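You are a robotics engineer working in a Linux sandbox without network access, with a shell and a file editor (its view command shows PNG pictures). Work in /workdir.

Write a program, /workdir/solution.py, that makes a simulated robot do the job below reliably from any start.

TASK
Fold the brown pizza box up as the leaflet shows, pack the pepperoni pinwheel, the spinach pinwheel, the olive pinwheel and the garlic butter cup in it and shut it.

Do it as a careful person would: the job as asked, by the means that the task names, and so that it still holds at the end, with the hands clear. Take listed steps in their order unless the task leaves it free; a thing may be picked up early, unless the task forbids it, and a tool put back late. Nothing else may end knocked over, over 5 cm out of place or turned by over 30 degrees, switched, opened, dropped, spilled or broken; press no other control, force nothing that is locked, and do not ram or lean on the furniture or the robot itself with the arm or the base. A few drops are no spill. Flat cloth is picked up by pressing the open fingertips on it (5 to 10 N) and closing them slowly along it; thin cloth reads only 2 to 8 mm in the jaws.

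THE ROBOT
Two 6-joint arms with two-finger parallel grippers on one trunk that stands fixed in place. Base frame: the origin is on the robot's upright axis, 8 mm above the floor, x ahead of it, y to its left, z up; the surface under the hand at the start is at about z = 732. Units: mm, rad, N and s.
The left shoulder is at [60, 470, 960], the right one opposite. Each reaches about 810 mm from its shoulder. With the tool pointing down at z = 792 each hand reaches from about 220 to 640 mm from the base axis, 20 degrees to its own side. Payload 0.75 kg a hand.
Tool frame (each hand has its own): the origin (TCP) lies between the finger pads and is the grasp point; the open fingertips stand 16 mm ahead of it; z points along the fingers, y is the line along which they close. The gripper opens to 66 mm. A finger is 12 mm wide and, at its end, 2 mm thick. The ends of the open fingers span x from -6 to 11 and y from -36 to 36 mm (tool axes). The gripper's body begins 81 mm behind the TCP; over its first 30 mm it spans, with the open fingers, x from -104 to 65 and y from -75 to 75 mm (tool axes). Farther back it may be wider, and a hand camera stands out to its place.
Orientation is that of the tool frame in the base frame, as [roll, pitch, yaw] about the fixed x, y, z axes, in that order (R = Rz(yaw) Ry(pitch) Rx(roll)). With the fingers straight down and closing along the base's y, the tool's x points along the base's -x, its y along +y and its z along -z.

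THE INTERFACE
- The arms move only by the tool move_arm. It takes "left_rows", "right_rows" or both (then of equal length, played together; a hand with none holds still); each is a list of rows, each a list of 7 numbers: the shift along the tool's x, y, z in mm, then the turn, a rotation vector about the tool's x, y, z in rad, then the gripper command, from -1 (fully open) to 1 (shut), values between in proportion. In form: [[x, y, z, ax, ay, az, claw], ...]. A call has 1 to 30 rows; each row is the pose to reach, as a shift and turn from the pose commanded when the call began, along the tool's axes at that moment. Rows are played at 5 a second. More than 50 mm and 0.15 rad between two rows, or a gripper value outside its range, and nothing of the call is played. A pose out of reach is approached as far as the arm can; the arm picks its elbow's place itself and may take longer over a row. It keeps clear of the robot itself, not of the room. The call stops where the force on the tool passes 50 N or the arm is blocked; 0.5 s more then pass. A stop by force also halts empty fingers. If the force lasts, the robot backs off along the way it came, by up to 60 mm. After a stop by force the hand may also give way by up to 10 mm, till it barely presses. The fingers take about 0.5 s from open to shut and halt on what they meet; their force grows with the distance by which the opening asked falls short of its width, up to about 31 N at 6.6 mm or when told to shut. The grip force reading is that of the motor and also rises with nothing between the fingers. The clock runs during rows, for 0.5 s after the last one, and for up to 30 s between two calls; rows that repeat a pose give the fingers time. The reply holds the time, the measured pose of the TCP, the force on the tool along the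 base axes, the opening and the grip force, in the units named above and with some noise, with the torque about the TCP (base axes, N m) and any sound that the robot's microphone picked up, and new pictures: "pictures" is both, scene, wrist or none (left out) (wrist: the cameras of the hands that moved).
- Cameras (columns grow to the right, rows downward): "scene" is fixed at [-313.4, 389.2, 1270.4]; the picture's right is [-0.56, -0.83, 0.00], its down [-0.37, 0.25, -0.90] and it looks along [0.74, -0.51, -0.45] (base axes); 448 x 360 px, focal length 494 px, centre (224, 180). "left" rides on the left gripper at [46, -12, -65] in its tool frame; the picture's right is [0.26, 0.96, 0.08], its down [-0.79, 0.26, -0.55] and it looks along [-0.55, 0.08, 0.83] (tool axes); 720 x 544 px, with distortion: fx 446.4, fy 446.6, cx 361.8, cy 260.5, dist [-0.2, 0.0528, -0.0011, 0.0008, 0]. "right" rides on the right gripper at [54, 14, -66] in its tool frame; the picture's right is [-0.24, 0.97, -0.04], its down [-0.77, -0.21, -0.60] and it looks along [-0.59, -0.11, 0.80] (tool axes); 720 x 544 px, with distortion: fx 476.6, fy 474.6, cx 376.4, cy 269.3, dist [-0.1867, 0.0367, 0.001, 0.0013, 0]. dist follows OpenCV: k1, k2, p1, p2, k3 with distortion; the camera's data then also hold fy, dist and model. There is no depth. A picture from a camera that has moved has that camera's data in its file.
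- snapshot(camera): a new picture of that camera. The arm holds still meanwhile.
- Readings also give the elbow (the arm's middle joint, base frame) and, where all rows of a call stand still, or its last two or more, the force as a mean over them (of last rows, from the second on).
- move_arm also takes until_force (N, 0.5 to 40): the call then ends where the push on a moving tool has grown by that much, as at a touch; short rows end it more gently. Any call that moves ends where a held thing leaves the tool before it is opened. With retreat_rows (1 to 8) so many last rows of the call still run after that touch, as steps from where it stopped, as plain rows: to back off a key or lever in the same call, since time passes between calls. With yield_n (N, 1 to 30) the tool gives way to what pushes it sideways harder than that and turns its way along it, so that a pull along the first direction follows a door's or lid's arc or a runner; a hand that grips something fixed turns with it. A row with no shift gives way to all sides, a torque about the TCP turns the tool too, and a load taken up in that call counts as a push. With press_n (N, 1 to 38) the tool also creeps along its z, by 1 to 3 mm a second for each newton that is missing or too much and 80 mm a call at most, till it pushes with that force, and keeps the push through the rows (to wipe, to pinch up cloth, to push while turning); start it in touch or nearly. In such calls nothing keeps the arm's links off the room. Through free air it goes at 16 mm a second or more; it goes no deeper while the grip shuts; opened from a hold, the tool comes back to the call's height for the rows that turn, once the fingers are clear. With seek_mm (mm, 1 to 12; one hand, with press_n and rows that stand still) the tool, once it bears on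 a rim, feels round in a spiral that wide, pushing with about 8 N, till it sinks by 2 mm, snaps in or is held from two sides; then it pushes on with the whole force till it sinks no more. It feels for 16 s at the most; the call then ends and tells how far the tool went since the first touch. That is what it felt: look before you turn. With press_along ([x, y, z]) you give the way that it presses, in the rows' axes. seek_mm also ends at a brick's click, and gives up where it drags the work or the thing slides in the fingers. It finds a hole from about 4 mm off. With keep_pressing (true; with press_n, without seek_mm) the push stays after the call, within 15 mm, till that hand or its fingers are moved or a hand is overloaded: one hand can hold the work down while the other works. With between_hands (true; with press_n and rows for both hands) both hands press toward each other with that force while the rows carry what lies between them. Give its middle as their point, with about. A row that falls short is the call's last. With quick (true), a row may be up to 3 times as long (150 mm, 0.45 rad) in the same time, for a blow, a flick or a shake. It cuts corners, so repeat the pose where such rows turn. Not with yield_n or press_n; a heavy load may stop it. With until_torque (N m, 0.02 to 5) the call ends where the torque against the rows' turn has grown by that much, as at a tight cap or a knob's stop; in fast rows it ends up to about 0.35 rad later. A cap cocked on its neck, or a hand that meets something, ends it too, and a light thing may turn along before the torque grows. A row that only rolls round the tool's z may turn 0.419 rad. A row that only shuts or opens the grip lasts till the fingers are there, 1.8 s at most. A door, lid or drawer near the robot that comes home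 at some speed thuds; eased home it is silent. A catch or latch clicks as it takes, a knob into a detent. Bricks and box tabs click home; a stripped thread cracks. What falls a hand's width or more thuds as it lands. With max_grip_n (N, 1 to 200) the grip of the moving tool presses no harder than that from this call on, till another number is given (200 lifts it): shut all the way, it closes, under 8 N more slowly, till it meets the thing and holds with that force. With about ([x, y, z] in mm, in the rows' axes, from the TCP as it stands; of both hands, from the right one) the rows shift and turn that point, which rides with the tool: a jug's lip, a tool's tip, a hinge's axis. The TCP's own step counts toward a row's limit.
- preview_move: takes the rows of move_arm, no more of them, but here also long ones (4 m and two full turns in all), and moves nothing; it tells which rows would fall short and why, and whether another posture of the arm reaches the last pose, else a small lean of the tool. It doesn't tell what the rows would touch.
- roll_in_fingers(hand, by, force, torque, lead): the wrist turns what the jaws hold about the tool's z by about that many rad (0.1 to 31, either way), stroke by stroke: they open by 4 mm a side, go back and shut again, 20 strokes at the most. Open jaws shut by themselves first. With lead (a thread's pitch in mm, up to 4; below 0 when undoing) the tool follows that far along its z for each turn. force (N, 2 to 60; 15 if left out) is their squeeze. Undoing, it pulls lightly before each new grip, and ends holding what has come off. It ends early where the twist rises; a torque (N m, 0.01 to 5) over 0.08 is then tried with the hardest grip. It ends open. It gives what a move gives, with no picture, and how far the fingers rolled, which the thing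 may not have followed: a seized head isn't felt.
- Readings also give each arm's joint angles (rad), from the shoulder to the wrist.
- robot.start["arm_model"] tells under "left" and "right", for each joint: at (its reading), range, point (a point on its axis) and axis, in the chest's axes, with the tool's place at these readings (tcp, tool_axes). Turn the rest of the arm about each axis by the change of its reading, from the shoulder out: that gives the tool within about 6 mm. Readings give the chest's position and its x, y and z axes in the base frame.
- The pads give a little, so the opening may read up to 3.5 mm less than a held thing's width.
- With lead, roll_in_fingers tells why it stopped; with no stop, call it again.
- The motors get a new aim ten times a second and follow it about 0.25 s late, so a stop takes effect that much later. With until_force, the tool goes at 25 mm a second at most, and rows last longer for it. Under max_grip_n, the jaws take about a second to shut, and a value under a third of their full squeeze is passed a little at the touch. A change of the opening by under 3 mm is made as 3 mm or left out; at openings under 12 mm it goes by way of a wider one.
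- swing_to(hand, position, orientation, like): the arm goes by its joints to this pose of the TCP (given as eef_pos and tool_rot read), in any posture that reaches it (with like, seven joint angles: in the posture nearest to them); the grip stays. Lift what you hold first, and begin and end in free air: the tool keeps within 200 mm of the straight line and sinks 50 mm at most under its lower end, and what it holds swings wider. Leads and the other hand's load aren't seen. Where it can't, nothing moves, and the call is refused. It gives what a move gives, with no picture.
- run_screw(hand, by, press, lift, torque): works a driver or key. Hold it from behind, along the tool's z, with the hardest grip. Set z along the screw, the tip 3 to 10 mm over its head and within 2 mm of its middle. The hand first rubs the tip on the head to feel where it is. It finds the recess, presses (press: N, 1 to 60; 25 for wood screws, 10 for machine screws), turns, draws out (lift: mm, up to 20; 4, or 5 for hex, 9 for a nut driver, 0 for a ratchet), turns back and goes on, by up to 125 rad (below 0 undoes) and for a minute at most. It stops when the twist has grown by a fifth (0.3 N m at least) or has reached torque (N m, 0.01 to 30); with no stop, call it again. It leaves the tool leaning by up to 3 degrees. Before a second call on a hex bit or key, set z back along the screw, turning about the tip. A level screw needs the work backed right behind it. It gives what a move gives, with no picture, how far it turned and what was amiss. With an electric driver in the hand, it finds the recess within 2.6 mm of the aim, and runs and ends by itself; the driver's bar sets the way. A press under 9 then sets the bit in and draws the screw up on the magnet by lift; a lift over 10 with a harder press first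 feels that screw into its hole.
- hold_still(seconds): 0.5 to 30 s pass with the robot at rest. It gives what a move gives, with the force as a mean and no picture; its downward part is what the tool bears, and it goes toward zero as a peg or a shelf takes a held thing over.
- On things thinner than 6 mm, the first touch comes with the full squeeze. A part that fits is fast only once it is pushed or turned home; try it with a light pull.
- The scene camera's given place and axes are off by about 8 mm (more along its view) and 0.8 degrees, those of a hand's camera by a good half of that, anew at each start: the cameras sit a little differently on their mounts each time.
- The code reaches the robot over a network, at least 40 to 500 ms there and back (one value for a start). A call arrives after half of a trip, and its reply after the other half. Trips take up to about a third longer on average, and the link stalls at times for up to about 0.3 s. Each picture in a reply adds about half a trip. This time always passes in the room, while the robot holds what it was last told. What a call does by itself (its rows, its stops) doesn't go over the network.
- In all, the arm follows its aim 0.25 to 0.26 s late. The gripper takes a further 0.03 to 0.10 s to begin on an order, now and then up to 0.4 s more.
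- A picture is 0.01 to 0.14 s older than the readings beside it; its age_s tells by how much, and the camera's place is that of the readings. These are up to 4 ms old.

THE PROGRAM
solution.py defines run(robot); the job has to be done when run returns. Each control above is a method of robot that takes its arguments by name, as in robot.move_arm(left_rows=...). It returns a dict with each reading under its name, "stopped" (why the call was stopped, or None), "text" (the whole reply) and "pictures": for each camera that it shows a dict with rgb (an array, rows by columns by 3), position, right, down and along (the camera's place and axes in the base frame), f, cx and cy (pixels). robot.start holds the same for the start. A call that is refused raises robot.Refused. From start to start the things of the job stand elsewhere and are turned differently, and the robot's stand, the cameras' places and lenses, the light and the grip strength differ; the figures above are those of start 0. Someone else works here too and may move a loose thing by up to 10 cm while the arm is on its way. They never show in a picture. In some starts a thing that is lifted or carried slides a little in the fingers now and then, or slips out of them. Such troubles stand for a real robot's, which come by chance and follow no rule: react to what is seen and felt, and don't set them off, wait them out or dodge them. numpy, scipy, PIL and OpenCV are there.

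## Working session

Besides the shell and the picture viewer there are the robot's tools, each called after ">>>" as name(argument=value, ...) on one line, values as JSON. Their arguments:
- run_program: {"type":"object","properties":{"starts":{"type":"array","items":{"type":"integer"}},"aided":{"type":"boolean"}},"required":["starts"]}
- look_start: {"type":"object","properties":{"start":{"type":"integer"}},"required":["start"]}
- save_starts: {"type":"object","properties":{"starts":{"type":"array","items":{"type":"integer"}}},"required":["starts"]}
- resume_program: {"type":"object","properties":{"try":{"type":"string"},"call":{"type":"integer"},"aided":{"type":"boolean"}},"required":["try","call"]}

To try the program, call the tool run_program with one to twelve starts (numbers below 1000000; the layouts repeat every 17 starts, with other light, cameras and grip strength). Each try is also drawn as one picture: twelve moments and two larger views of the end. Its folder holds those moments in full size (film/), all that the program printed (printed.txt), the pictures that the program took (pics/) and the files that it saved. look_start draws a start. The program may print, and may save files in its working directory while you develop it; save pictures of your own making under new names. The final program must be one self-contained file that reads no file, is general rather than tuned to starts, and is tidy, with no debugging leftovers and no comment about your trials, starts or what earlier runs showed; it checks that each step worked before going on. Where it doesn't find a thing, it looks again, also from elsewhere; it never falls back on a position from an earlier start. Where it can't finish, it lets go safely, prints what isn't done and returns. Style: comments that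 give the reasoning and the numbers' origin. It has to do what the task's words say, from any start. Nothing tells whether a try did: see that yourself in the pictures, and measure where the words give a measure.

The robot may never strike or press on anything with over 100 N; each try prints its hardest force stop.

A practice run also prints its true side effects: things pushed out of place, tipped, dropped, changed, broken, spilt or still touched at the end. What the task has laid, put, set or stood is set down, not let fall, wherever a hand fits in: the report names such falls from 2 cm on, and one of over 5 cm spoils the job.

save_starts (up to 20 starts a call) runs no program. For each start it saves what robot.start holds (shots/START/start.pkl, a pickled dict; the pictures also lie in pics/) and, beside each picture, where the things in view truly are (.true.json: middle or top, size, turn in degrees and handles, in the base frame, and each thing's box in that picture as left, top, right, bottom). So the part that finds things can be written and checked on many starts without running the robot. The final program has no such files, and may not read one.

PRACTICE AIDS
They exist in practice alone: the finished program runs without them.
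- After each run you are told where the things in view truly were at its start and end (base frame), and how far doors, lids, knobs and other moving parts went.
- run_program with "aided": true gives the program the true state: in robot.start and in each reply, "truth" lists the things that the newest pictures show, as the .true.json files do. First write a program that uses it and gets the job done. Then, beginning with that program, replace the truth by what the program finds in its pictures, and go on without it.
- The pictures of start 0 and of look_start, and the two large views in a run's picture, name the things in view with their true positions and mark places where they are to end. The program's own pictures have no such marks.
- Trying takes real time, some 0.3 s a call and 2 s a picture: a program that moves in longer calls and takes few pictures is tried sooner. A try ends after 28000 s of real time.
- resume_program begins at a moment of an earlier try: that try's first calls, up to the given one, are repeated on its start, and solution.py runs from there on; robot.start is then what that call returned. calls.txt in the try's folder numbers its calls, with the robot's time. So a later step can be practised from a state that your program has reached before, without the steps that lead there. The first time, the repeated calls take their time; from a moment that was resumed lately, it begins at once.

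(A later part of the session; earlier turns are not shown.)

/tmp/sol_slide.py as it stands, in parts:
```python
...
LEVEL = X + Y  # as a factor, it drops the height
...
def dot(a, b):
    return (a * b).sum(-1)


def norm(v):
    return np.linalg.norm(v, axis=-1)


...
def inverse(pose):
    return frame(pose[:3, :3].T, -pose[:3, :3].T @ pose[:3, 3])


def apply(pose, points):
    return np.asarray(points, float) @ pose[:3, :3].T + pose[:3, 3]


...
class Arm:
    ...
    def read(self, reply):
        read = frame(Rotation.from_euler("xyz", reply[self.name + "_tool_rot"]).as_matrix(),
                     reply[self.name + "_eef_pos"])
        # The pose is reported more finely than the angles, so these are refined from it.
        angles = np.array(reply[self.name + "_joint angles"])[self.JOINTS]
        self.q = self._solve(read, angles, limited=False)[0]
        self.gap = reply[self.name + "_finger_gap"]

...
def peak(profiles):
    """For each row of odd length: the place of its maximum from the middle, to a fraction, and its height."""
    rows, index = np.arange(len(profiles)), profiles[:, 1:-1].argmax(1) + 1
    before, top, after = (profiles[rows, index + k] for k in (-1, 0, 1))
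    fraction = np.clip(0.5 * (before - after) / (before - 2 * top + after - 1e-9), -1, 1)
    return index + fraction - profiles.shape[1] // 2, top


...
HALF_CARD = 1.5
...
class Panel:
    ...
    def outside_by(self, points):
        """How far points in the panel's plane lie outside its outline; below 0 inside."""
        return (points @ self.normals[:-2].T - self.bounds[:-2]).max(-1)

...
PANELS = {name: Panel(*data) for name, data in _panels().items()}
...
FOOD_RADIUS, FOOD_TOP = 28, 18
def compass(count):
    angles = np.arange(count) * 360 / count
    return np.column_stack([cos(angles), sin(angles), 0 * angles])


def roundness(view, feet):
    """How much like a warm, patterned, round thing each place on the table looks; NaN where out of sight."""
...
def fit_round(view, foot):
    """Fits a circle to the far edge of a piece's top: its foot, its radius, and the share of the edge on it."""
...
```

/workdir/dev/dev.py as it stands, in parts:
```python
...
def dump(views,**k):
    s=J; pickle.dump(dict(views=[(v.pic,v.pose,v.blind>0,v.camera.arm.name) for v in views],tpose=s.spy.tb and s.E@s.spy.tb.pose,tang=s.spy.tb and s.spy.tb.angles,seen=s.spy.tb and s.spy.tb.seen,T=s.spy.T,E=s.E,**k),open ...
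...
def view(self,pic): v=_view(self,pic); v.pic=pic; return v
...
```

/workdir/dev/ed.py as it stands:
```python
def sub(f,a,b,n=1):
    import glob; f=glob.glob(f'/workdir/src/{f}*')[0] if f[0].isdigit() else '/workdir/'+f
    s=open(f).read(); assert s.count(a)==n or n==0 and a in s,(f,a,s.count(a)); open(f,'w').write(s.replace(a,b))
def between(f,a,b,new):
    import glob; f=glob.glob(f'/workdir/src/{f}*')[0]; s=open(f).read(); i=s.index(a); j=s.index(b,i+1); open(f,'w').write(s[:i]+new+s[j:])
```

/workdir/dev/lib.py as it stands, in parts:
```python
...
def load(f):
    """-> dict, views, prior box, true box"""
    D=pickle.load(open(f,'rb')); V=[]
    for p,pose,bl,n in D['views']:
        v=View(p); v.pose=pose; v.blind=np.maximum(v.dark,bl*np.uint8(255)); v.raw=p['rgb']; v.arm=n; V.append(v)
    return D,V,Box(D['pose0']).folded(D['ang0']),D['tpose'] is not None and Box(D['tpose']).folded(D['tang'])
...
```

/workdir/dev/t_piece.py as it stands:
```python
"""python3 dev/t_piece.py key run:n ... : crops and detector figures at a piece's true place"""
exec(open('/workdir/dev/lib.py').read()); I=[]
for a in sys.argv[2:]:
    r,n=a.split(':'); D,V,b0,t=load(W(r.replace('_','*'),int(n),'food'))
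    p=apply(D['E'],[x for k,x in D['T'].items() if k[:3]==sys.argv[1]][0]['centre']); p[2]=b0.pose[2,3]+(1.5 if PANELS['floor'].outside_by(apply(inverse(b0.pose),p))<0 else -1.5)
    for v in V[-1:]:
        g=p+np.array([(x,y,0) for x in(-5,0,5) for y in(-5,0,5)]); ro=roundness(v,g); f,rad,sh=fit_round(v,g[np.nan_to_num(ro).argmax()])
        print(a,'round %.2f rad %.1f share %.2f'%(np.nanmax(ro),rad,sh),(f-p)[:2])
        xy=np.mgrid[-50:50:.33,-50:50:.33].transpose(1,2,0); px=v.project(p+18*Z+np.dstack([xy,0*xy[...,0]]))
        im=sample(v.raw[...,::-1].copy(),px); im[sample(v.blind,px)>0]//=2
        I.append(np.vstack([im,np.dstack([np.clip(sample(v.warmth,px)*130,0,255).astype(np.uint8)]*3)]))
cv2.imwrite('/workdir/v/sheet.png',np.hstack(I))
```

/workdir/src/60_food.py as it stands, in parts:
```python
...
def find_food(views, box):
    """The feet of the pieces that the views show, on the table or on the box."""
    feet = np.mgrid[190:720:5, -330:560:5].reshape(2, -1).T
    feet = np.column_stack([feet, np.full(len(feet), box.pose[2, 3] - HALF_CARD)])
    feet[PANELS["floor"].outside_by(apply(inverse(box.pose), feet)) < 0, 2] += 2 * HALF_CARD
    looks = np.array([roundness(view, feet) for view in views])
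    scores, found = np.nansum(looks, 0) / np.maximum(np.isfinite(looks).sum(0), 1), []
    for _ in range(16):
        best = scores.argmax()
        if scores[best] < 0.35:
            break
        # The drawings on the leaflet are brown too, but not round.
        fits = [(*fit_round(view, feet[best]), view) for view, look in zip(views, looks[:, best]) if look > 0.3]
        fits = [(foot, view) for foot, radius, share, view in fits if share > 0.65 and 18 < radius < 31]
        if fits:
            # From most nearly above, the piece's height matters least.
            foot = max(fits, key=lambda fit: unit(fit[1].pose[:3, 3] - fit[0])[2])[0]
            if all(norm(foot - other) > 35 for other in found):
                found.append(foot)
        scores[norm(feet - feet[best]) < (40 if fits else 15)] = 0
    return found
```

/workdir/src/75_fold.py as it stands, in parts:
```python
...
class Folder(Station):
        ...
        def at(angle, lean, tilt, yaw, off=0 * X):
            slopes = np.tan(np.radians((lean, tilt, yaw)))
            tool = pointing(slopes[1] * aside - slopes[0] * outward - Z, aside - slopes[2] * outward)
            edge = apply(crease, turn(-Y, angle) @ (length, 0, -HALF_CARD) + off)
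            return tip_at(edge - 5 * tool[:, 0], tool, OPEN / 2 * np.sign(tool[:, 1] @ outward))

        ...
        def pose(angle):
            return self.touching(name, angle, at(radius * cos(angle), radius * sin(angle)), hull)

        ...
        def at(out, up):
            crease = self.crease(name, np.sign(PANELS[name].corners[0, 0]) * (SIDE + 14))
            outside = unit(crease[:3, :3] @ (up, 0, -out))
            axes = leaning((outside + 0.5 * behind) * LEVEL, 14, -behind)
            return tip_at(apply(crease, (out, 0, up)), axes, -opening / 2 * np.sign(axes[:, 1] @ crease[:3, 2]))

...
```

```bash
cd /workdir && cat > dev/t_food.py <<'EOF'
"""python3 dev/t_food.py 'runglob' ... : collects detector candidates of single views into /tmp/cands.pkl"""
exec(open('/workdir/dev/lib.py').read())
R=[]
for g in sys.argv[2:]:
  for f in sorted(glob.glob('/workdir/runs/%s/w*_food.pkl'%g)):
    D,V,b,t=load(f)
    T={k[:3]:apply(D['E'],t['centre']) for k,t in D['T'].items() if 'pinw' in k or 'cup' in k}
    if not T: continue
    for v in V[-1:]:
        feet = np.mgrid[190:720:5, -330:560:5].reshape(2, -1).T
        feet = np.column_stack([feet, np.full(len(feet), b.pose[2, 3] - HALF_CARD)])
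        feet[PANELS["floor"].outside_by(apply(inverse(b.pose), feet)) < 0, 2] += 2 * HALF_CARD
        sc=np.nan_to_num(roundness(v,feet))
        for _ in range(10):
            i=sc.argmax()
            if sc[i]<.3: break
            ft,rad,sh=fit_round(v,feet[i]); k=min(T,key=lambda k:norm((T[k]-ft)[:2]))
            R.append((f.split('/')[3].replace('_start','_')+':'+f[-13:-9],k,norm((T[k]-ft)[:2]),norm((T[k]-feet[i])[:2]),sc[i],rad,sh,*ft[:2],b.angles['front']>45,norm(v.pose[:3,3]-ft)))
            sc[norm(feet-feet[i])<(40 if sh>.4 and 18<rad<31 else 20)]=0
pickle.dump(R,open(sys.argv[1],'wb'))
EOF
time (python3 dev/t_food.py /tmp/c1.pkl '069*' '058*' '047*' '046*' & python3 dev/t_food.py /tmp/c2.pkl '059*' '053*'; wait)
cat > /tmp/an.py <<'EOF'
import pickle,numpy as np
R=pickle.load(open('/tmp/c1.pkl','rb'))+pickle.load(open('/tmp/c2.pkl','rb'))
R=[r for r in R if 18<r[5]<31]
rb=[.3,.35,.4,.45,.5,.55,.6,.7,.8,1.01]; sb=[0,.3,.35,.4,.45,.5,.55,.6,.65,.7,.8,1.01]
for nm,sel in (('true<5',lambda r:r[2]<5),('5..12',lambda r:5<=r[2]<12),('false',lambda r:r[2]>=12)):
    A=np.array([(r[4],r[6]) for r in R if sel(r)]); print(nm,'rows roundness, cols share',sb); 
    H=np.histogram2d(*A.T,[rb,sb])[0].astype(int)
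    for a,h in zip(rb,H): print(f'{a:4}',' '.join(f'{x:4d}' for x in h))
for r in R:
    if r[2]>=8 and r[4]+r[6]>.95: print(r[0],r[1],*[round(float(x),2) for x in r[2:]])
EOF
python3 /tmp/an.py | cut -c1-120 | head -90
```

```text
true<5 rows roundness, cols share [0, 0.3, 0.35, 0.4, 0.45, 0.5, 0.55, 0.6, 0.65, 0.7, 0.8, 1.01]
 0.3    0    0    0    0    0    0    0    0    0    0    0
0.35    1    0    0    0    0    0    0    0    0    0    1
 0.4    1    0    0    0    0    1    0    0    0    1    1
0.45    3    0    0    0    1    0    0    0    0    1    3
 0.5    1    3    0    2    0    1    0    1    0    2    2
0.55    5    1    2    2    0    2    0    0    0    0    6
 0.6    3    1    3    4    2    3    2    3    2    1    8
 0.7    5   10    2   10    5   10    8   14    6   12   21
 0.8    0    0    3    7    9   21   20   36   35   71  745
5..12 rows roundness, cols share [0, 0.3, 0.35, 0.4, 0.45, 0.5, 0.55, 0.6, 0.65, 0.7, 0.8, 1.01]
 0.3    1    0    0    0    0    0    0    0    0    0    0
0.35    2    1    1    0    0    0    0    1    0    0    2
 0.4    3    0    0    2    0    0    0    0    0    0    2
0.45    2    0    1    0    1    0    0    0    0    0    0
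 0.5    3    2    1    1    1    0    1    0    0    0    2
0.55    2    1    0    1    0    0    0    1    0    0    0
 0.6    4    0    1    2    1    0    0    1    0    0    2
 0.7    2    0    4    4    0    0    0    3    1    3    2
 0.8    0    0    1    4   10   11   12   17    6   22   91
false rows roundness, cols share [0, 0.3, 0.35, 0.4, 0.45, 0.5, 0.55, 0.6, 0.65, 0.7, 0.8, 1.01]
 0.3  216   42   34   20    3    3    0    0    0    0    0
0.35  218   19   10   13    1    3    0    0    0    0    0
 0.4  231   19    7    5    0    5    1    1    0    0    1
0.45  164   17   12    6    4    4    0    1    0    0    0
 0.5  129   17    6    5    5    4    1    0    0    0    0
0.55   92   16    6    2    2    2    0    1    0    0    0
 0.6   56   10    6    6    3    1    2    0    0    0    0
 0.7    8    4    4    8    1    0    0    0    0    0    0
 0.8    2   13    6    9    2    2    1    2    1    1    1
069_125:0047 oli 33.22 54.71 0.53 21.52 0.45 500.5 103.48 0.0 317.38
069_125:0595 oli 8.38 16.36 1.0 23.79 0.91 565.47 476.32 1.0 283.83
069_125:0682 pep 8.53 11.38 1.0 24.23 0.58 353.93 30.76 1.0 412.77
069_125:0688 oli 8.71 8.74 0.89 24.52 0.48 354.85 99.97 1.0 447.66
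069_125:0688 gar 9.23 27.75 0.68 24.48 0.35 419.99 101.93 1.0 461.34
069_125:0704 pep 48.34 68.04 0.6 26.26 0.39 311.82 -2.5 1.0 484.04
069_125:0731 pep 8.4 4.32 1.0 24.13 0.59 353.73 30.64 1.0 411.84
069_125:0737 oli 8.46 8.74 0.91 24.46 0.48 354.71 99.72 1.0 446.52
069_130:0052 spi 24.67 46.63 0.41 22.21 0.58 504.88 53.61 0.0 280.39
069_130:0637 pep 132.59 141.29 0.76 25.52 0.43 487.51 149.21 1.0 335.89
069_130:0669 pep 116.83 111.74 0.54 19.79 0.44 504.36 -52.91 1.0 289.26
069_130:0693 oli 43.06 45.86 0.54 22.63 0.5 316.57 11.62 1.0 327.41
069_135:0068 gar 10.23 8.21 0.92 22.94 1.0 577.44 396.96 0.0 272.53
058_120:0037 pep 9.58 13.23 1.0 22.96 0.65 605.9 -86.8 0.0 356.85
058_120:0037 pep 31.64 53.91 0.53 22.14 0.45 592.45 -69.22 0.0 337.01
058_120:0049 pep 224.89 215.7 0.76 21.18 0.27 676.64 -309.1 0.0 505.51
058_120:0073 pep 10.71 13.9 1.0 22.47 0.61 604.02 -99.66 0.0 168.51
058_120:0085 pep 11.2 15.1 1.0 22.38 0.64 363.34 12.34 0.0 166.16
058_120:0085 oli 56.51 66.2 0.97 21.24 0.34 472.0 344.57 0.0 479.05
058_120:0085 spi 57.25 67.42 0.94 21.77 0.31 544.55 346.14 0.0 512.28
058_120:0085 spi 33.5 40.18 0.92 21.26 0.31 556.94 366.47 0.0 535.51
058_120:0085 oli 31.89 38.13 0.89 21.2 0.38 481.53 367.32 0.0 503.03
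058_120:0085 spi 81.27 89.68 0.8 20.25 0.41 532.44 325.4 0.0 488.89
058_120:0085 oli 80.46 104.22 0.79 20.69 0.31 462.65 322.51 0.0 455.81
058_120:0085 oli 80.03 79.39 0.7 20.29 0.45 462.94 322.86 0.0 456.24
058_120:0087 spi 14.7 20.28 0.98 22.94 0.5 563.9 384.1 0.0 651.58
058_120:0087 oli 14.14 18.78 0.96 22.95 0.43 485.87 384.67 0.0 617.74
058_120:0087 oli 38.84 58.94 0.6 21.87 0.47 475.02 362.48 0.0 595.8
058_120:0087 spi 42.7 60.52 0.59 21.56 0.47 548.94 360.43 0.0 626.38
058_121:0040 spi 28.8 44.63 0.84 23.08 0.86 508.47 46.67 0.0 333.88
058_121:0042 spi 22.9 46.94 0.45 23.3 0.5 514.0 44.44 0.0 490.54
058_121:0058 spi 233.71 218.7 0.66 22.41 0.31 706.78 -124.35 0.0 415.58
058_122:0682 gar 77.81 78.1 0.69 25.09 0.29 496.54 147.19 1.0 357.84
058_122:0705 spi 73.72 73.05 0.7 22.92 0.29 487.12 -18.84 1.0 475.17
058_122:0719 spi 72.37 80.12 0.69 26.05 0.3 484.68 -19.36 1.0 477.03
058_126:0669 spi 401.61 394.41 0.77 26.91 0.27 721.27 -248.88 1.0 673.81
058_131:0082 oli 38.23 38.64 0.93 22.35 0.34 478.65 358.96 0.0 458.87
058_131:0082 pep 25.55 39.78 0.84 23.74 0.31 557.72 373.74 0.0 504.89
058_131:0082 pep 51.94 61.88 0.78 21.76 0.41 544.61 350.82 0.0 479.59
058_131:0082 oli 38.94 57.4 0.75 22.56 0.38 478.45 358.28 0.0 458.2
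058_131:0724 oli 272.31 268.78 0.69 27.95 0.35 659.17 -122.52 1.0 564.53
058_131:0724 oli 296.86 274.31 0.64 25.38 0.36 655.99 -165.94 1.0 585.27
058_131:0744 pep 11.67 11.93 1.0 29.09 0.53 354.17 38.61 1.0 318.46
058_131:0759 pep 10.8 7.21 0.89 26.74 0.53 355.67 39.06 1.0 184.61
058_131:0772 oli 78.37 72.51 0.69 19.99 0.41 489.58 -23.87 1.0 461.09
058_131:0784 oli 245.62 240.33 0.59 23.51 0.37 622.88 -125.97 1.0 595.17
058_131:0784 oli 314.99 316.59 0.51 25.08 0.47 653.72 -194.3 1.0 656.71
058_131:0787 pep 8.67 15.82 1.0 24.33 0.53 362.26 40.28 1.0 549.3
058_132:0044 oli 8.68 8.71 1.0 24.16 0.97 570.01 395.19 0.0 165.57
058_132:0047 gar 32.94 49.0 0.5 18.87 0.52 564.63 23.32 0.0 291.65
058_132:0056 spi 9.49 15.3 1.0 23.91 0.97 490.31 393.79 0.0 164.09
058_132:0056 oli 10.96 18.69 1.0 24.1 0.94 567.75 394.98 0.0 208.41
058_132:0068 pep 13.72 19.72 0.94 23.4 0.7 406.18 396.87 0.0 166.36
058_132:0068 oli 17.01 23.68 0.92 23.37 0.4 561.67 396.44 0.0 304.3
058_132:0068 spi 14.86 29.65 0.81 23.58 0.45 484.81 394.55 0.0 233.23
058_132:0068 spi 34.6 35.79 0.66 21.93 0.4 534.23 394.77 0.0 278.51
058_132:0087 oli 12.54 13.69 0.99 23.6 0.79 566.43 398.64 0.0 179.62
058_132:0087 gar 9.02 15.91 0.88 21.51 1.0 566.47 477.76 0.0 166.0
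058_132:0654 spi 134.35 138.09 0.49 23.65 0.6 488.81 152.1 1.0 326.2
058_132:0675 spi 246.81 248.79 0.41 23.86 0.86 200.51 120.92 1.0 497.78
real	0m55.175s
user	1m36.254s
sys	0m8.035s
```

```bash
cd /workdir && sed -i "s/norm(v.pose\[:3,3\]-ft)))/norm(v.pose[:3,3]-ft),unit(v.pose[:3,3]-ft)[2]))/" dev/t_food.py && (python3 dev/t_food.py /tmp/c1.pkl '069*' '058*' '047*' '046*' & python3 dev/t_food.py /tmp/c2.pkl '059*' '053*'; wait)
cat > /tmp/an.py <<'EOF'
import pickle,numpy as np
R=pickle.load(open('/tmp/c1.pkl','rb'))+pickle.load(open('/tmp/c2.pkl','rb'))
R=[r for r in R if 18<r[5]<31 and r[4]>.35]
for nm,ok in (('old',lambda r:r[6]>.65),*[(f'sum{t} el{e}',lambda r,t=t,e=e:r[4]+r[6]>t and r[-1]>e) for t in (1.1,1.15,1.2,1.25,1.3) for e in (0,.3,.4)]):
    A=[r for r in R if ok(r)]; print(nm,'true',sum(r[2]<14 for r in A),'of',sum(r[2]<14 for r in R),'false',sum(r[2]>=14 for r in A))
for r in R:
    if r[2]>=14 and r[4]+r[6]>1.1 and r[-1]>.3: print(r[0],r[1],*[round(float(x),2) for x in r[2:]])
print('missed near')
for r in R:
    if r[2]<14 and r[4]+r[6]<1.22 and r[-2]<230: print(r[0],r[1],*[round(float(x),2) for x in r[2:]])
EOF
python3 /tmp/an.py | cut -c1-120 | head -90
```

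```text
old true 1052 of 1373 false 2
sum1.1 el0 true 1284 of 1373 false 59
sum1.1 el0.3 true 1279 of 1373 false 40
sum1.1 el0.4 true 1276 of 1373 false 17
sum1.15 el0 true 1267 of 1373 false 46
sum1.15 el0.3 true 1265 of 1373 false 30
sum1.15 el0.4 true 1262 of 1373 false 10
sum1.2 el0 true 1253 of 1373 false 33
sum1.2 el0.3 true 1251 of 1373 false 23
sum1.2 el0.4 true 1248 of 1373 false 8
sum1.25 el0 true 1236 of 1373 false 24
sum1.25 el0.3 true 1234 of 1373 false 19
sum1.25 el0.4 true 1231 of 1373 false 7
sum1.3 el0 true 1215 of 1373 false 13
sum1.3 el0.3 true 1215 of 1373 false 12
sum1.3 el0.4 true 1212 of 1373 false 5
069_130:0637 pep 132.59 141.29 0.76 25.52 0.43 487.51 149.21 1.0 335.89 0.81
058_120:0087 spi 14.7 20.28 0.98 22.94 0.5 563.9 384.1 0.0 651.58 0.43
058_120:0087 oli 14.14 18.78 0.96 22.95 0.43 485.87 384.67 0.0 617.74 0.45
058_121:0040 spi 28.8 44.63 0.84 23.08 0.86 508.47 46.67 0.0 333.88 0.45
058_131:0082 oli 38.23 38.64 0.93 22.35 0.34 478.65 358.96 0.0 458.87 0.31
058_131:0082 oli 38.94 57.4 0.75 22.56 0.38 478.45 358.28 0.0 458.2 0.31
058_131:0772 oli 78.37 72.51 0.69 19.99 0.41 489.58 -23.87 1.0 461.09 0.73
058_132:0068 oli 17.01 23.68 0.92 23.37 0.4 561.67 396.44 0.0 304.3 0.33
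058_132:0068 spi 14.86 29.65 0.81 23.58 0.45 484.81 394.55 0.0 233.23 0.43
058_132:0675 spi 246.81 248.79 0.41 23.86 0.86 200.51 120.92 1.0 497.78 0.74
058_132:0682 oli 38.3 42.52 0.94 22.19 0.48 557.25 360.56 1.0 838.68 0.41
047_107:0071 pep 14.72 17.45 1.0 22.73 0.3 566.74 382.16 0.0 426.67 0.3
047_107:0071 pep 21.19 38.36 0.88 23.49 0.43 562.5 377.15 0.0 420.43 0.31
047_107:0071 spi 19.89 37.72 0.85 23.75 0.33 484.17 377.7 0.0 380.05 0.34
047_107:0071 spi 46.23 57.57 0.73 21.5 0.43 471.41 354.5 0.0 355.27 0.36
047_116:0034 oli 209.17 199.59 0.62 30.3 0.59 629.72 -341.86 0.0 874.91 0.4
047_116:0037 oli 28.17 46.46 0.65 23.17 0.45 545.46 -124.86 0.0 307.29 0.48
047_116:0084 pep 26.31 30.93 1.0 23.45 0.5 479.95 372.63 0.0 450.13 0.34
047_116:0084 spi 58.24 65.58 0.91 22.25 0.34 539.07 347.81 0.0 452.6 0.34
047_116:0084 spi 28.13 26.72 0.85 23.69 0.41 553.75 374.12 0.0 481.03 0.32
047_116:0084 pep 56.38 71.43 0.79 22.23 0.4 469.14 344.55 0.0 422.0 0.37
046_116:0034 oli 15.09 35.05 0.77 24.59 0.37 556.98 -130.98 0.0 686.37 0.5
046_116:0034 oli 209.88 199.57 0.61 30.41 0.55 630.0 -342.59 0.0 874.46 0.39
046_116:0037 oli 29.05 45.9 0.61 22.61 0.52 543.49 -125.1 0.0 288.84 0.5
046_116:0057 oli 29.74 45.9 0.64 22.86 0.47 543.99 -123.36 0.0 308.77 0.47
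046_116:0084 pep 30.42 28.79 1.0 23.25 0.6 477.39 369.24 0.0 446.44 0.34
046_116:0084 spi 60.45 62.44 0.89 22.31 0.41 536.83 346.23 0.0 450.45 0.34
046_116:0084 pep 59.71 68.77 0.85 22.02 0.37 466.93 341.87 0.0 419.06 0.37
046_116:0084 spi 32.71 22.15 0.7 23.53 0.44 550.4 370.42 0.0 476.62 0.32
059_119:0598 pep 358.86 354.38 0.57 28.66 0.61 687.46 -229.1 1.0 838.98 0.43
059_129:0034 gar 42.85 53.37 0.79 19.8 0.47 528.78 79.21 0.0 384.42 0.38
053_120:0047 pep 28.73 50.16 0.57 21.79 0.55 586.99 -80.14 0.0 297.52 0.49
053_131:0074 oli 45.01 42.66 0.94 22.02 0.37 476.42 353.54 0.0 434.93 0.31
053_131:0076 oli 37.58 37.81 0.91 21.71 0.2 476.15 361.49 0.0 593.29 0.46
053_131:0076 pep 34.59 34.59 0.88 21.78 0.33 551.0 366.89 0.0 630.22 0.44
053_133:0053 spi 42.0 55.53 0.86 23.35 0.61 544.05 363.28 0.0 618.42 0.45
053_133:0083 pep 25.64 25.01 0.98 23.33 0.43 474.55 374.51 0.0 445.26 0.34
053_133:0083 spi 58.83 58.06 0.87 22.08 0.37 537.39 347.67 0.0 446.61 0.34
053_133:0083 spi 27.59 37.62 0.79 23.96 0.37 552.41 375.07 0.0 476.13 0.32
053_133:0083 pep 55.99 72.42 0.75 22.3 0.4 464.28 345.93 0.0 416.82 0.36
missed near
069_125:0606 spi 1.6 13.22 0.58 24.27 0.51 423.8 22.18 1.0 164.24 0.89
069_125:0652 gar 2.18 6.45 0.7 21.1 0.5 422.68 91.58 1.0 163.42 0.9
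069_125:0669 gar 1.37 26.84 0.73 25.67 0.35 419.5 93.02 1.0 196.46 0.75
069_125:0669 gar 2.37 9.32 0.63 22.93 0.41 423.0 93.72 1.0 198.51 0.74
069_130:0669 gar 7.55 8.07 0.59 29.16 0.28 429.4 107.38 1.0 167.94 0.88
069_130:0686 gar 4.54 28.67 0.58 26.28 0.15 419.15 106.0 1.0 198.35 0.74
069_130:0686 gar 1.17 8.07 0.47 22.45 0.26 423.75 102.66 1.0 202.12 0.72
069_130:0686 oli 7.73 15.84 0.36 27.71 0.61 349.0 33.78 1.0 197.62 0.74
058_122:0641 gar 6.94 34.82 0.36 25.1 0.24 562.64 396.25 1.0 207.0 0.72
058_122:0697 gar 2.16 6.2 0.52 23.09 0.42 433.19 104.13 1.0 198.26 0.73
058_126:0667 oli 1.93 13.8 0.73 25.23 0.43 428.85 101.27 1.0 154.97 0.9
058_126:0684 pep 7.94 12.28 0.5 25.07 0.55 356.29 35.17 1.0 182.35 0.75
058_131:0094 pep 9.76 32.23 0.36 27.76 0.31 559.78 398.81 0.0 169.49 0.84
058_131:0742 gar 8.53 8.61 0.44 28.09 0.19 439.69 110.37 1.0 159.55 0.89
058_131:0759 gar 0.88 13.01 0.57 20.36 0.05 431.54 105.71 1.0 189.22 0.74
058_132:0711 spi 1.0 10.0 0.6 24.45 0.53 431.06 31.87 1.0 193.77 0.76
058_132:0744 oli 2.02 11.21 0.38 23.83 0.81 360.79 31.74 1.0 192.84 0.74
047_107:0559 gar 5.82 3.69 0.63 25.88 0.19 425.66 102.25 1.0 158.92 0.95
059_119:0588 gar 3.19 7.52 0.41 23.28 0.7 430.15 95.9 1.0 208.04 0.76
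059_127:0608 spi 2.17 8.69 0.55 23.47 0.63 431.15 43.49 1.0 160.93 0.93
059_127:0653 oli 6.37 7.0 0.48 25.44 0.48 359.47 45.33 1.0 188.83 0.79
059_130:0619 gar 7.52 6.61 0.71 29.51 0.26 437.37 105.95 1.0 169.01 0.87
059_130:0648 gar 7.63 26.75 0.69 25.03 0.29 424.44 104.19 1.0 198.02 0.74
059_130:0648 gar 0.84 6.61 0.4 23.32 0.17 432.32 101.11 1.0 203.78 0.72
059_134:1408 pep 2.62 13.25 0.7 22.86 0.5 435.31 41.94 1.0 161.49 0.89
059_134:1439 gar 4.78 7.1 0.58 26.04 0.27 428.99 118.88 1.0 159.81 0.9
059_134:1462 gar 12.41 17.95 0.61 24.64 0.04 416.1 120.27 1.0 188.34 0.75
```

```bash
cd /workdir && python3 dev/t_piece.py gar 069_125:652 069_130:669 058_131:742 059_134:1439 058_122:697
```

```text
069_125:652 round 0.66 rad 21.1 share 0.50 [ 1.8 -1.1]
069_130:669 round 0.71 rad 29.3 share 0.26 [6.8 3.9]
058_131:742 round 0.51 rad 27.2 share 0.22 [5.1 5. ]
059_134:1439 round 0.52 rad 26.6 share 0.22 [2.6 4.8]
058_122:697 round 0.25 rad 23.2 share 0.42 [ 1.9 -0.7]
```

View /workdir/v/sheet.png

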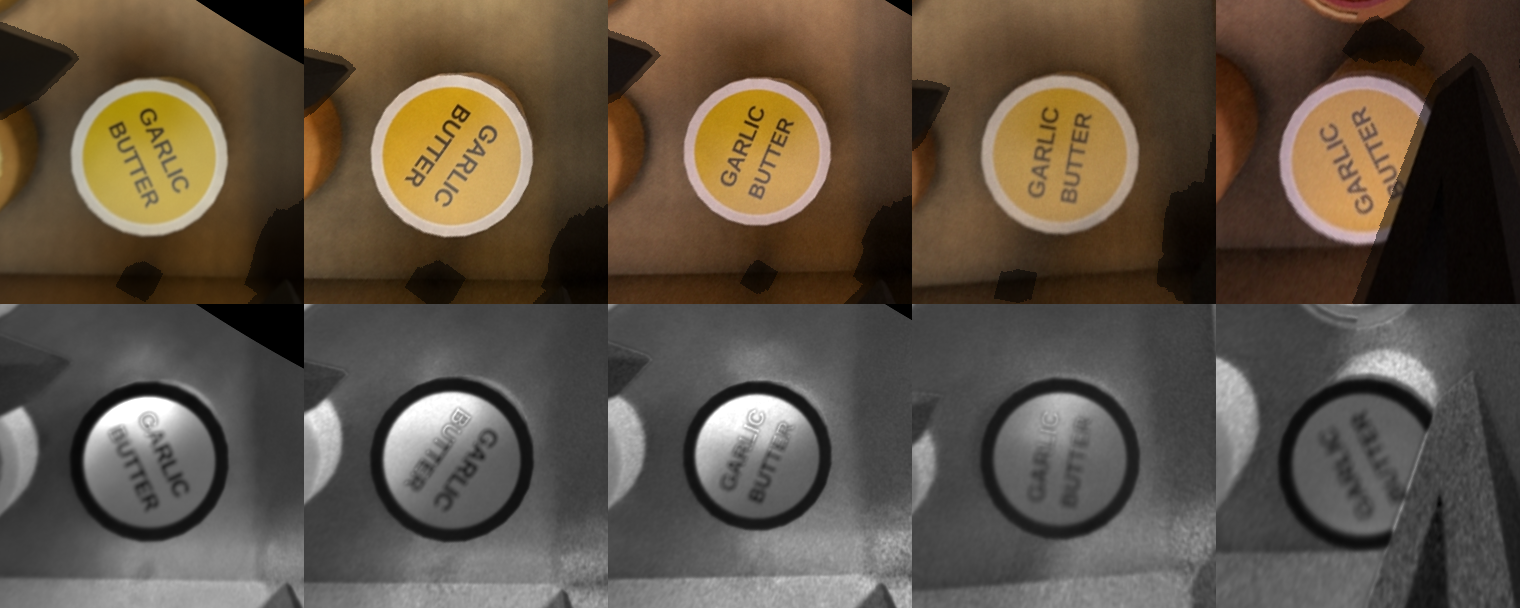

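```bash
cd /workdir && cat dev/ed.py && python3 - <<'EOF'
exec(open('/workdir/dev/ed.py').read())
between('60','def fit_round','def find_food','''def fit_round(view, image, foot):
    """Fits a circle to the far edge of a piece's top: its foot, its radius, and the share of the edge on it."""
    outward, radii, eye = compass(48), np.arange(11, 39, 0.5), view.pose[:3, 3]
    radius, share = 0, 0
    for _ in range(2):
        top = foot + FOOD_TOP * Z
        values = view.at(image, top + outward[:, None] * radii[:, None])
        # The spiral has edges too, but beyond the true edge the values do not rise again.
        beyond = np.fmax.accumulate(values[:, :4:-1], 1)[:, ::-1]
        offset, height = peak(np.nan_to_num(values[:, :-5] - beyond))
        usable = dot(outward, top + 30 * outward - eye) > -0.3 * norm((top - eye) * LEVEL)
        usable &= np.isfinite(values[:, 20:42]).all(1)
        if usable.sum() < 14:
            return foot, 0, 0
        reach, rays = (radii.mean() + offset / 2)[usable], outward[usable, :2]
        fit = least_squares(lambda x: np.r_[norm(rays * reach[:, None] - x[:2]) - x[2], 0.2 * (x[2] - 24)], [0, 0, 24],
                            loss="cauchy", f_scale=0.8)
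        foot, radius = foot + (*fit.x[:2], 0), fit.x[2]
        share = np.mean((np.abs(fit.fun[:-1]) < 1) & (height[usable] > 0.15))
    return foot, radius, share


''')
EOF
sed -i "s/ft,rad,sh=fit_round(v,feet\[i\]);/FF=[fit_round(v,im,feet[i]) for im in (v.warmth,v.light,v.warmth+v.light,.5*v.warmth+v.light)]; FF=[(a,b_,c*(18<b_<31)) for a,b_,c in FF]; ft,rad,sh=max(FF,key=lambda f:f[2]); ALL=[(f_[2],min(norm((t_-f_[0])[:2]) for t_ in T.values())) for f_ in FF];/; s/unit(v.pose\[:3,3\]-ft)\[2\]))/unit(v.pose[:3,3]-ft)[2],ALL))/" dev/t_food.py; (python3 dev/t_food.py /tmp/c1.pkl '069*' '058*' '047*' '046*' & python3 dev/t_food.py /tmp/c2.pkl '059*' '053*'; wait)
cat > /tmp/an.py <<'EOF'
import pickle,numpy as np
R=pickle.load(open('/tmp/c1.pkl','rb'))+pickle.load(open('/tmp/c2.pkl','rb'))
R=[r for r in R if r[4]>.35]
for ims in ([0],[0,1],[0,2],[0,3],[0,1,2],[2]):
  for th,el in ((.65,0),(.65,.4),(.6,.4)):
    o=[]
    for inbox in (0,1):
        A=[max(r[-1][i] for i in ims) for r in R if r[-2]>el and r[9]==inbox]; A=[a for a in A if a[0]>th]
        o+=['true',sum(a[1]<14 for a in A),'of',sum(r[2]<14 for r in R if r[9]==inbox),'false',sum(a[1]>=14 for a in A),'err',np.percentile([a[1] for a in A],[50,90]).round(1)]
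    print(ims,th,el,*o)
for r in R:
    a=max(r[-1][i] for i in (0,3))
    if a[0]>.65 and a[1]>14 or a[0]<.65 and r[2]<14 and r[-3]<230: print(r[0],r[1],*[round(float(x),2) for x in r[2:-1]],np.round(r[-1],2)[:,0])
EOF
python3 /tmp/an.py | cut -c1-140 | head -70
```

```text
def sub(f,a,b,n=1):
    import glob; f=glob.glob(f'/workdir/src/{f}*')[0] if f[0].isdigit() else '/workdir/'+f
    s=open(f).read(); assert s.count(a)==n or n==0 and a in s,(f,a,s.count(a)); open(f,'w').write(s.replace(a,b))
def between(f,a,b,new):
    import glob; f=glob.glob(f'/workdir/src/{f}*')[0]; s=open(f).read(); i=s.index(a); j=s.index(b,i+1); open(f,'w').write(s[:i]+new+s[j:])
[0] 0.65 0 true 687 of 768 false 1 err [2.8 5.6] true 365 of 617 false 1 err [2.5 5. ]
[0] 0.65 0.4 true 685 of 768 false 1 err [2.8 5.5] true 365 of 617 false 1 err [2.5 5. ]
[0] 0.6 0.4 true 701 of 768 false 3 err [2.9 5.7] true 410 of 617 false 2 err [2.6 5.5]
[0, 1] 0.65 0 true 688 of 768 false 1 err [2.8 5.6] true 480 of 617 false 1 err [2.7 5.1]
[0, 1] 0.65 0.4 true 686 of 768 false 1 err [2.8 5.5] true 480 of 617 false 1 err [2.7 5.1]
[0, 1] 0.6 0.4 true 703 of 768 false 3 err [2.9 5.7] true 508 of 617 false 2 err [2.8 5.2]
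[0, 2] 0.65 0 true 706 of 768 false 1 err [2.8 5.6] true 550 of 617 false 1 err [2.1 4.6]
[0, 2] 0.65 0.4 true 703 of 768 false 1 err [2.7 5.5] true 550 of 617 false 1 err [2.1 4.6]
[0, 2] 0.6 0.4 true 710 of 768 false 3 err [2.8 5.6] true 572 of 617 false 2 err [2.2 4.6]
[0, 3] 0.65 0 true 689 of 768 false 1 err [2.8 5.5] true 509 of 617 false 1 err [2.5 5. ]
[0, 3] 0.65 0.4 true 687 of 768 false 1 err [2.8 5.5] true 509 of 617 false 1 err [2.5 5. ]
[0, 3] 0.6 0.4 true 704 of 768 false 3 err [2.9 5.7] true 538 of 617 false 2 err [2.5 5.1]
[0, 1, 2] 0.65 0 true 706 of 768 false 1 err [2.8 5.6] true 553 of 617 false 1 err [2.2 4.8]
[0, 1, 2] 0.65 0.4 true 703 of 768 false 1 err [2.8 5.5] true 553 of 617 false 1 err [2.2 4.8]
[0, 1, 2] 0.6 0.4 true 710 of 768 false 3 err [2.8 5.6] true 573 of 617 false 2 err [2.3 4.8]
[2] 0.65 0 true 616 of 768 false 0 err [2.8 5.5] true 516 of 617 false 0 err [2.  4.6]
[2] 0.65 0.4 true 614 of 768 false 0 err [2.8 5.4] true 516 of 617 false 0 err [2.  4.6]
[2] 0.6 0.4 true 640 of 768 false 0 err [2.8 5.5] true 536 of 617 false 0 err [2.1 4.6]
069_125:0638 spi 1.75 15.44 0.82 18.35 0.85 427.09 21.79 1.0 201.48 0.73 [0.45 0.85 0.7  0.45]
069_125:0669 spi 1.83 13.22 0.87 18.74 0.81 426.95 22.63 1.0 227.57 0.64 [0.38 0.81 0.69 0.56]
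069_125:0669 gar 1.37 26.84 0.73 25.67 0.35 419.5 93.02 1.0 196.46 0.75 [0.35 0.   0.14 0.  ]
069_130:0655 pep 2.99 12.19 0.68 24.71 1.0 422.2 34.24 1.0 199.8 0.73 [0.65 0.   1.   0.  ]
069_130:0669 oli 2.72 11.66 0.76 0.0 0.0 355.74 32.49 1.0 186.55 0.79 [0. 0. 0. 0.]
069_130:0686 gar 4.54 28.67 0.58 26.28 0.15 419.15 106.0 1.0 198.35 0.74 [0.15 0.   0.1  0.  ]
069_130:0686 oli 4.97 15.84 0.36 20.78 0.67 356.7 34.62 1.0 199.38 0.73 [0.61 0.   0.67 0.24]
069_134:0074 pep 5.31 12.55 1.0 21.71 0.69 627.48 7.98 0.0 181.48 0.53 [0.62 0.   0.69 0.5 ]
058_120:0073 pep 5.91 13.9 1.0 21.9 0.94 607.91 -96.83 0.0 172.02 0.67 [0.61 0.   0.94 0.24]
058_120:0085 pep 5.91 15.1 1.0 21.46 0.85 365.99 16.97 0.0 170.04 0.67 [0.64 0.   0.85 0.12]
058_121:0040 spi 28.8 44.63 0.84 23.08 0.86 508.47 46.67 0.0 333.88 0.45 [0.86 0.   0.   0.  ]
058_121:0632 oli 0.7 5.69 0.98 24.31 0.81 429.31 30.49 1.0 219.89 0.67 [0.62 0.62 0.81 0.65]
058_122:0641 gar 6.94 34.82 0.36 25.1 0.24 562.64 396.25 1.0 207.0 0.72 [0.24 0.   0.   0.  ]
058_126:0074 spi 1.63 6.12 0.89 25.01 0.63 491.51 394.19 0.0 222.08 0.52 [0.63 0.   0.44 0.31]
058_126:0630 spi 2.34 13.45 0.81 24.38 0.78 430.31 30.59 1.0 155.06 0.9 [0.59 0.5  0.78 0.62]
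058_126:0667 pep 8.35 17.05 0.75 0.0 0.0 362.22 36.72 1.0 172.44 0.8 [0. 0. 0. 0.]
058_126:0667 oli 1.94 13.8 0.73 24.37 0.81 428.84 101.41 1.0 154.93 0.9 [0.43 0.72 0.81 0.65]
058_126:0684 spi 5.96 13.45 0.87 24.01 0.56 427.71 33.73 1.0 214.66 0.64 [0.47 0.35 0.56 0.47]
058_131:0070 oli 2.3 11.26 0.96 24.22 0.62 489.58 393.48 0.0 220.56 0.57 [0.62 0.   0.62 0.53]
058_131:0094 pep 4.73 12.57 0.84 0.0 0.0 568.83 401.23 0.0 171.89 0.83 [0. 0. 0. 0.]
058_131:0094 pep 9.76 32.23 0.36 27.76 0.31 559.78 398.81 0.0 169.49 0.84 [0.31 0.   0.11 0.  ]
058_131:0699 oli 1.99 10.8 0.68 23.53 0.73 433.88 33.94 1.0 157.17 0.89 [0.57 0.   0.73 0.47]
058_131:0759 oli 5.79 12.73 0.89 23.38 0.71 431.6 37.13 1.0 216.22 0.65 [0.45 0.   0.71 0.53]
058_131:0759 spi 0.41 9.49 0.83 23.37 0.89 364.63 102.0 1.0 157.42 0.89 [0.65 0.   0.89 0.43]
058_132:0675 spi 246.81 248.79 0.41 23.86 0.86 200.51 120.92 1.0 497.78 0.74 [0.86 0.   0.   0.  ]
058_132:0744 spi 1.59 17.77 0.79 23.28 0.61 431.9 31.64 1.0 222.05 0.65 [0.58 0.   0.61 0.  ]
047_107:0061 spi 1.57 6.03 1.0 24.02 0.73 490.72 394.87 0.0 197.09 0.66 [0.52 0.14 0.73 0.41]
059_127:0625 spi 3.16 18.34 0.76 23.25 0.95 430.29 44.04 1.0 191.37 0.78 [0.6  0.   0.95 0.  ]
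059_127:0653 oli 4.17 7.0 0.48 19.82 0.9 365.77 44.94 1.0 190.67 0.79 [0.48 0.74 0.9  0.  ]
059_129:0580 oli 3.44 12.42 0.92 22.27 0.71 428.98 32.36 1.0 187.35 0.75 [0.48 0.   0.71 0.55]
059_130:0605 pep 2.77 10.17 1.0 18.75 1.0 436.45 27.59 1.0 205.08 0.72 [0.63 1.   1.   0.  ]
059_130:0619 oli 4.25 19.58 0.71 21.01 0.58 363.12 34.75 1.0 184.82 0.79 [0.   0.   0.   0.58]
059_130:0648 gar 7.63 26.75 0.69 25.03 0.29 424.44 104.19 1.0 198.02 0.74 [0.29 0.   0.   0.  ]
059_134:0071 spi 4.02 10.3 0.85 22.65 0.65 488.51 395.87 0.0 225.64 0.53 [0.65 0.09 0.58 0.29]
059_134:1439 gar 2.99 65.54 0.4 24.37 0.58 430.03 114.02 1.0 160.82 0.89 [0.   0.   0.58 0.03]
059_134:1462 pep 3.73 12.14 0.83 22.3 0.81 434.51 42.74 1.0 221.56 0.64 [0.41 0.44 0.81 0.41]
059_134:1462 oli 4.27 11.06 0.74 21.06 0.64 357.22 108.05 1.0 158.52 0.9 [0.61 0.   0.64 0.  ]
```

```bash
cd /workdir && python3 - <<'EOF'
exec(open('/workdir/dev/ed.py').read())
sub('60','''        fits = [(*fit_round(view, feet[best]), view) for view, look in zip(views, looks[:, best]) if look > 0.3]
        fits = [(foot, view) for foot, radius, share, view in fits if share > 0.65 and 18 < radius < 31]
''','''        # In the box the card behind a piece is about as warm as it, but darker.
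        fits = [(*fit_round(view, image, feet[best]), view) for view, look in zip(views, looks[:, best]) if look > 0.3
                for image in (view.warmth, view.warmth + view.light)]
        fits = [(foot, view) for foot, radius, share, view in fits if share > 0.63 and 18 < radius < 31]
''')
EOF
./lg 069_123 'STEP roll' '' 230 | tail -32; ./lg 069_134 'STEP clear' '' 200 | tail -42
```

```text
[468 1261s] P roll_over:1280 l[26 91 48] d[-3.8 0 -7.1] F[-2 3 1] g44.9/0.1
[469 1266s] P roll_over:1280 l[26 93 36] d[-3.7 3.5 -11.1] F[-5 5 1] g44.9/0.1
[470 1268s] P roll_over:1280 l[29 92 28] d[-1.3 8.5 -11.9] F[-5 6 1] g41.9/0.0
[471 1270s] P roll_over:1280 l[30 93 17] d[0.3 10.5 -11.3] F[-6 6 1] g41.9/0.1
[472 1272s] P roll_over:1281 r[-6 -88 72] d[0.7 1 2.5] F[5 5 -2] g65.9/0.1 | 368 -14 745 yaw 6
[473 1276s] P roll_over:1283 l[30 87 2] d[-0.2 1.7 -2.3] F[-7 7 6] g29.5/0.1 | 369 -16 745 yaw 6
[474 1278s] P roll_over:1284 l[29 92 8] d[-0.7 -1.3 2.1] F[7 -8 -2] g8.5/27.9 | 370 -17 748 yaw 7 tilt 2 top=81 inner=100
[476 1289s] P lock_tabs:1292 r[-70 -37 85] d[-0.3 1.2 1.6] F[1 2 2] g0.0/24.0 | 370 -17 748 yaw 6 tilt 2 back=2
 # 477 ["right hand out of reach, approached as far as the arm can: row 18 (row 18: the arm would meet the robot's body; short by 10.0 mm and 0.017 rad)"]
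[477 1293s] P lock_tabs:1294 r[-72 94 54] d[-1.9 1.6 -0.4] F[-1 -1 13] g0.0/24.2 | 372 -18 749 yaw 7 tilt 3 back=1
CRASH Traceback (most recent call last):
 File "solution.py", line 1776, in run
 if st in S: j.attempt(*S[st][1:])
 ~~~~~~~~~^^^^^^^^^^^^
 File "solution.py", line 1666, in attempt
 return action()
 File "solution.py", line 1286, in roll_over
 self.lock_tabs()
 ~~~~~~~~~~~~~~^^
 File "solution.py", line 1294, in lock_tabs
 self.play(Way(self.right).line(shift(30 * Z) @ spot).stay(1).line(shift(12 * Z) @ spot, 40)
 ~~~~~~~~~^^^^^^^^^^^^^^^^^^^^^^^^^^^^^^^^^^^^^^^^^^^^^^^^^^^^^^^^^^^^^^^^^^^^^^^^^^^^^^^^^^
 .line(spot, 20).stay(4, push=-12 * Z))
 ^^^^^^^^^^^^^^^^^^^^^^^^^^^^^^^^^^^^^^
 File "solution.py", line 1751, in lplay
 try: return s.rig.play(*ways,**k)
 ~~~~~~~~~~^^^^^^^^^^^
 File "solution.py", line 342, in play
 stopped_at = self._call(self.robot.move_arm, **call, **options)
 File "solution.py", line 287, in _call
 raise Failed(stop or "a pose was out of reach")
<run_path>.Failed: a pose was out of reach
[88] FOOD 1v [626 9]pep[-6 2.5]
[90] FOOD 2v [468 -36]oli[-0.3 0.4] [631 5]pep[-1.2 -1]
[91 194s] P find_piece:1470 r[17 -43 178] d[-1.4 -1.2 -0.3] F[-5 -4 -1] g66.0/0.0
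TROUBLE 91 a piece lies where neither hand can take it [('attempt', 1660), ('clear_table', 1601), ('bring', 1586), ('draw_nearer', 1565)]
[94 199s] P let_go:927 l[6 411 187] d[0.2 0.5 1.7] F[-0 -0 -3] g66.0/0.2 r[17 -44 177] d[0.2 -0.2 -0.3] F[-5 -3 -1] g66.0/0.1
[95 202s] P let_go:932 l[-0 424 266] d[-1.1 -0.7 0.6] F[-0 -1 -4] g66.0/0.0
[96 204s] P let_go:932 r[16 -44 257] d[-0.4 -0.9 -0.9] F[0 0 -3] g66.0/0.1
[97 209s] P let_go:933 l[-169 591 179] d[0.3 0.2 1.1] F[5 -3 -0] g66.0/0.0 r[19 -43 178] d[0.5 -1.3 -0.2] F[-0 0 2] g66.0/0.0
[101] L attempt:1665 n376 0.87 e[1.2 -1.4 0.2]
[103 226s] P search_food:1450 r[16 -42 177] d[-1.1 -1.2 -0.6] F[-6 -2 -2] g66.0/0.1
[105] FOOD 1v [488 395]spi[-2.9 -3] [574 397]gar[5 -0.8] [467 -36]oli[-1.1 -0.1]
[106 232s] P search_food:1450 r[16 -41 178] d[-0.9 -0.9 -0.3] F[-6 -2 -1] g66.0/0.0
[108] FOOD 2v [488 393]spi[-2.4 -5.1] [631 6]pep[-1.4 -0.2] [571 396]gar[2.2 -1.5] [467 -36]oli[-1.1 -0.1]
TROUBLE 108 a piece lies where neither hand can take it [('attempt', 1660), ('clear_table', 1601), ('bring', 1586), ('draw_nearer', 1565)]
[111 240s] P let_go:927 l[-118 482 263] d[-0 0.2 -0.1] F[-5 2 -3] g66.0/0.1 r[16 -42 178] d[0.1 -0.2 -0.3] F[-6 -2 -1] g66.0/0.1
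[112 242s] P let_go:932 l[-117 496 341] d[0.8 1 -0.8] F[-5 4 -4] g66.0/0.2
[113 244s] P let_go:932 r[16 -42 256] d[-0.5 -0.7 -1.4] F[1 -1 -4] g66.0/0.0
[114 250s] P let_go:933 l[-170 593 178] d[-0 0.4 0.2] F[5 -3 0] g66.0/0.0 r[19 -41 178] d[1.3 -0.3 -0.2] F[1 2 3] g66.0/0.0
[118] L attempt:1665 n373 0.89 e[0.8 -1.4 0.2]
[120 266s] P search_food:1450 r[16 -41 177] d[-1.3 -0.5 -0.5] F[-5 -2 -2] g66.0/0.0
[122] FOOD 1v [487 394]spi[-3.5 -4] [573 396]gar[4.4 -2]
[123 273s] P search_food:1450 r[16 -41 178] d[-1.3 -0.6 0] F[-4 -2 -1] g66.0/0.1
[125] FOOD 2v [489 393]spi[-1.7 -4.6] [631 6]pep[-1.1 -0] [572 397]gar[3.1 -0.9]
[126 277s] P search_food:1450 r[16 -41 179] d[-1.3 -0.4 0.6] F[-6 -2 -1] g66.0/0.0
[128] FOOD 3v [489 393]spi[-1.7 -4.6] [572 397]gar[3 -1] [631 6]pep[-1.1 -0]
[129 281s] P search_food:1450 r[17 -41 178] d[-1 -0.4 0.3] F[-5 -2 -1] g66.0/0.1
[131] FOOD 4v [489 395]spi[-1.2 -3.1] [470 -37]oli[1.8 -0.8] [573 396]gar[4.5 -2.1] [631 6]pep[-1.1 -0]
CRASH Traceback (most recent call last):
 File "solution.py", line 1776, in run
 if st in S: j.attempt(*S[st][1:])
 ~~~~~~~~~^^^^^^^^^^^^
 File "solution.py", line 1666, in attempt
 return action()
 File "solution.py", line 1601, in clear_table
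 self.bring(index, [vec(x, y, self.table) for y in (395, 478) for x in (570, 490, 410)])
 ~~~~~~~~~~^^^^^^^^^^^^^^^^^^^^^^^^^^^^^^^^^^^^^^^^^^^^^^^^^^^^^^^^^^^^^^^^^^^^^^^^^^^^^
 File "solution.py", line 1586, in bring
 self.draw_nearer(index, min(2 + tries, 5))
 ~~~~~~~~~~~~~~~~^^^^^^^^^^^^^^^^^^^^^^^^^^
 File "solution.py", line 1565, in draw_nearer
 raise Failed("a piece lies where neither hand can take it")
<run_path>.Failed: a piece lies where neither hand can take it
```

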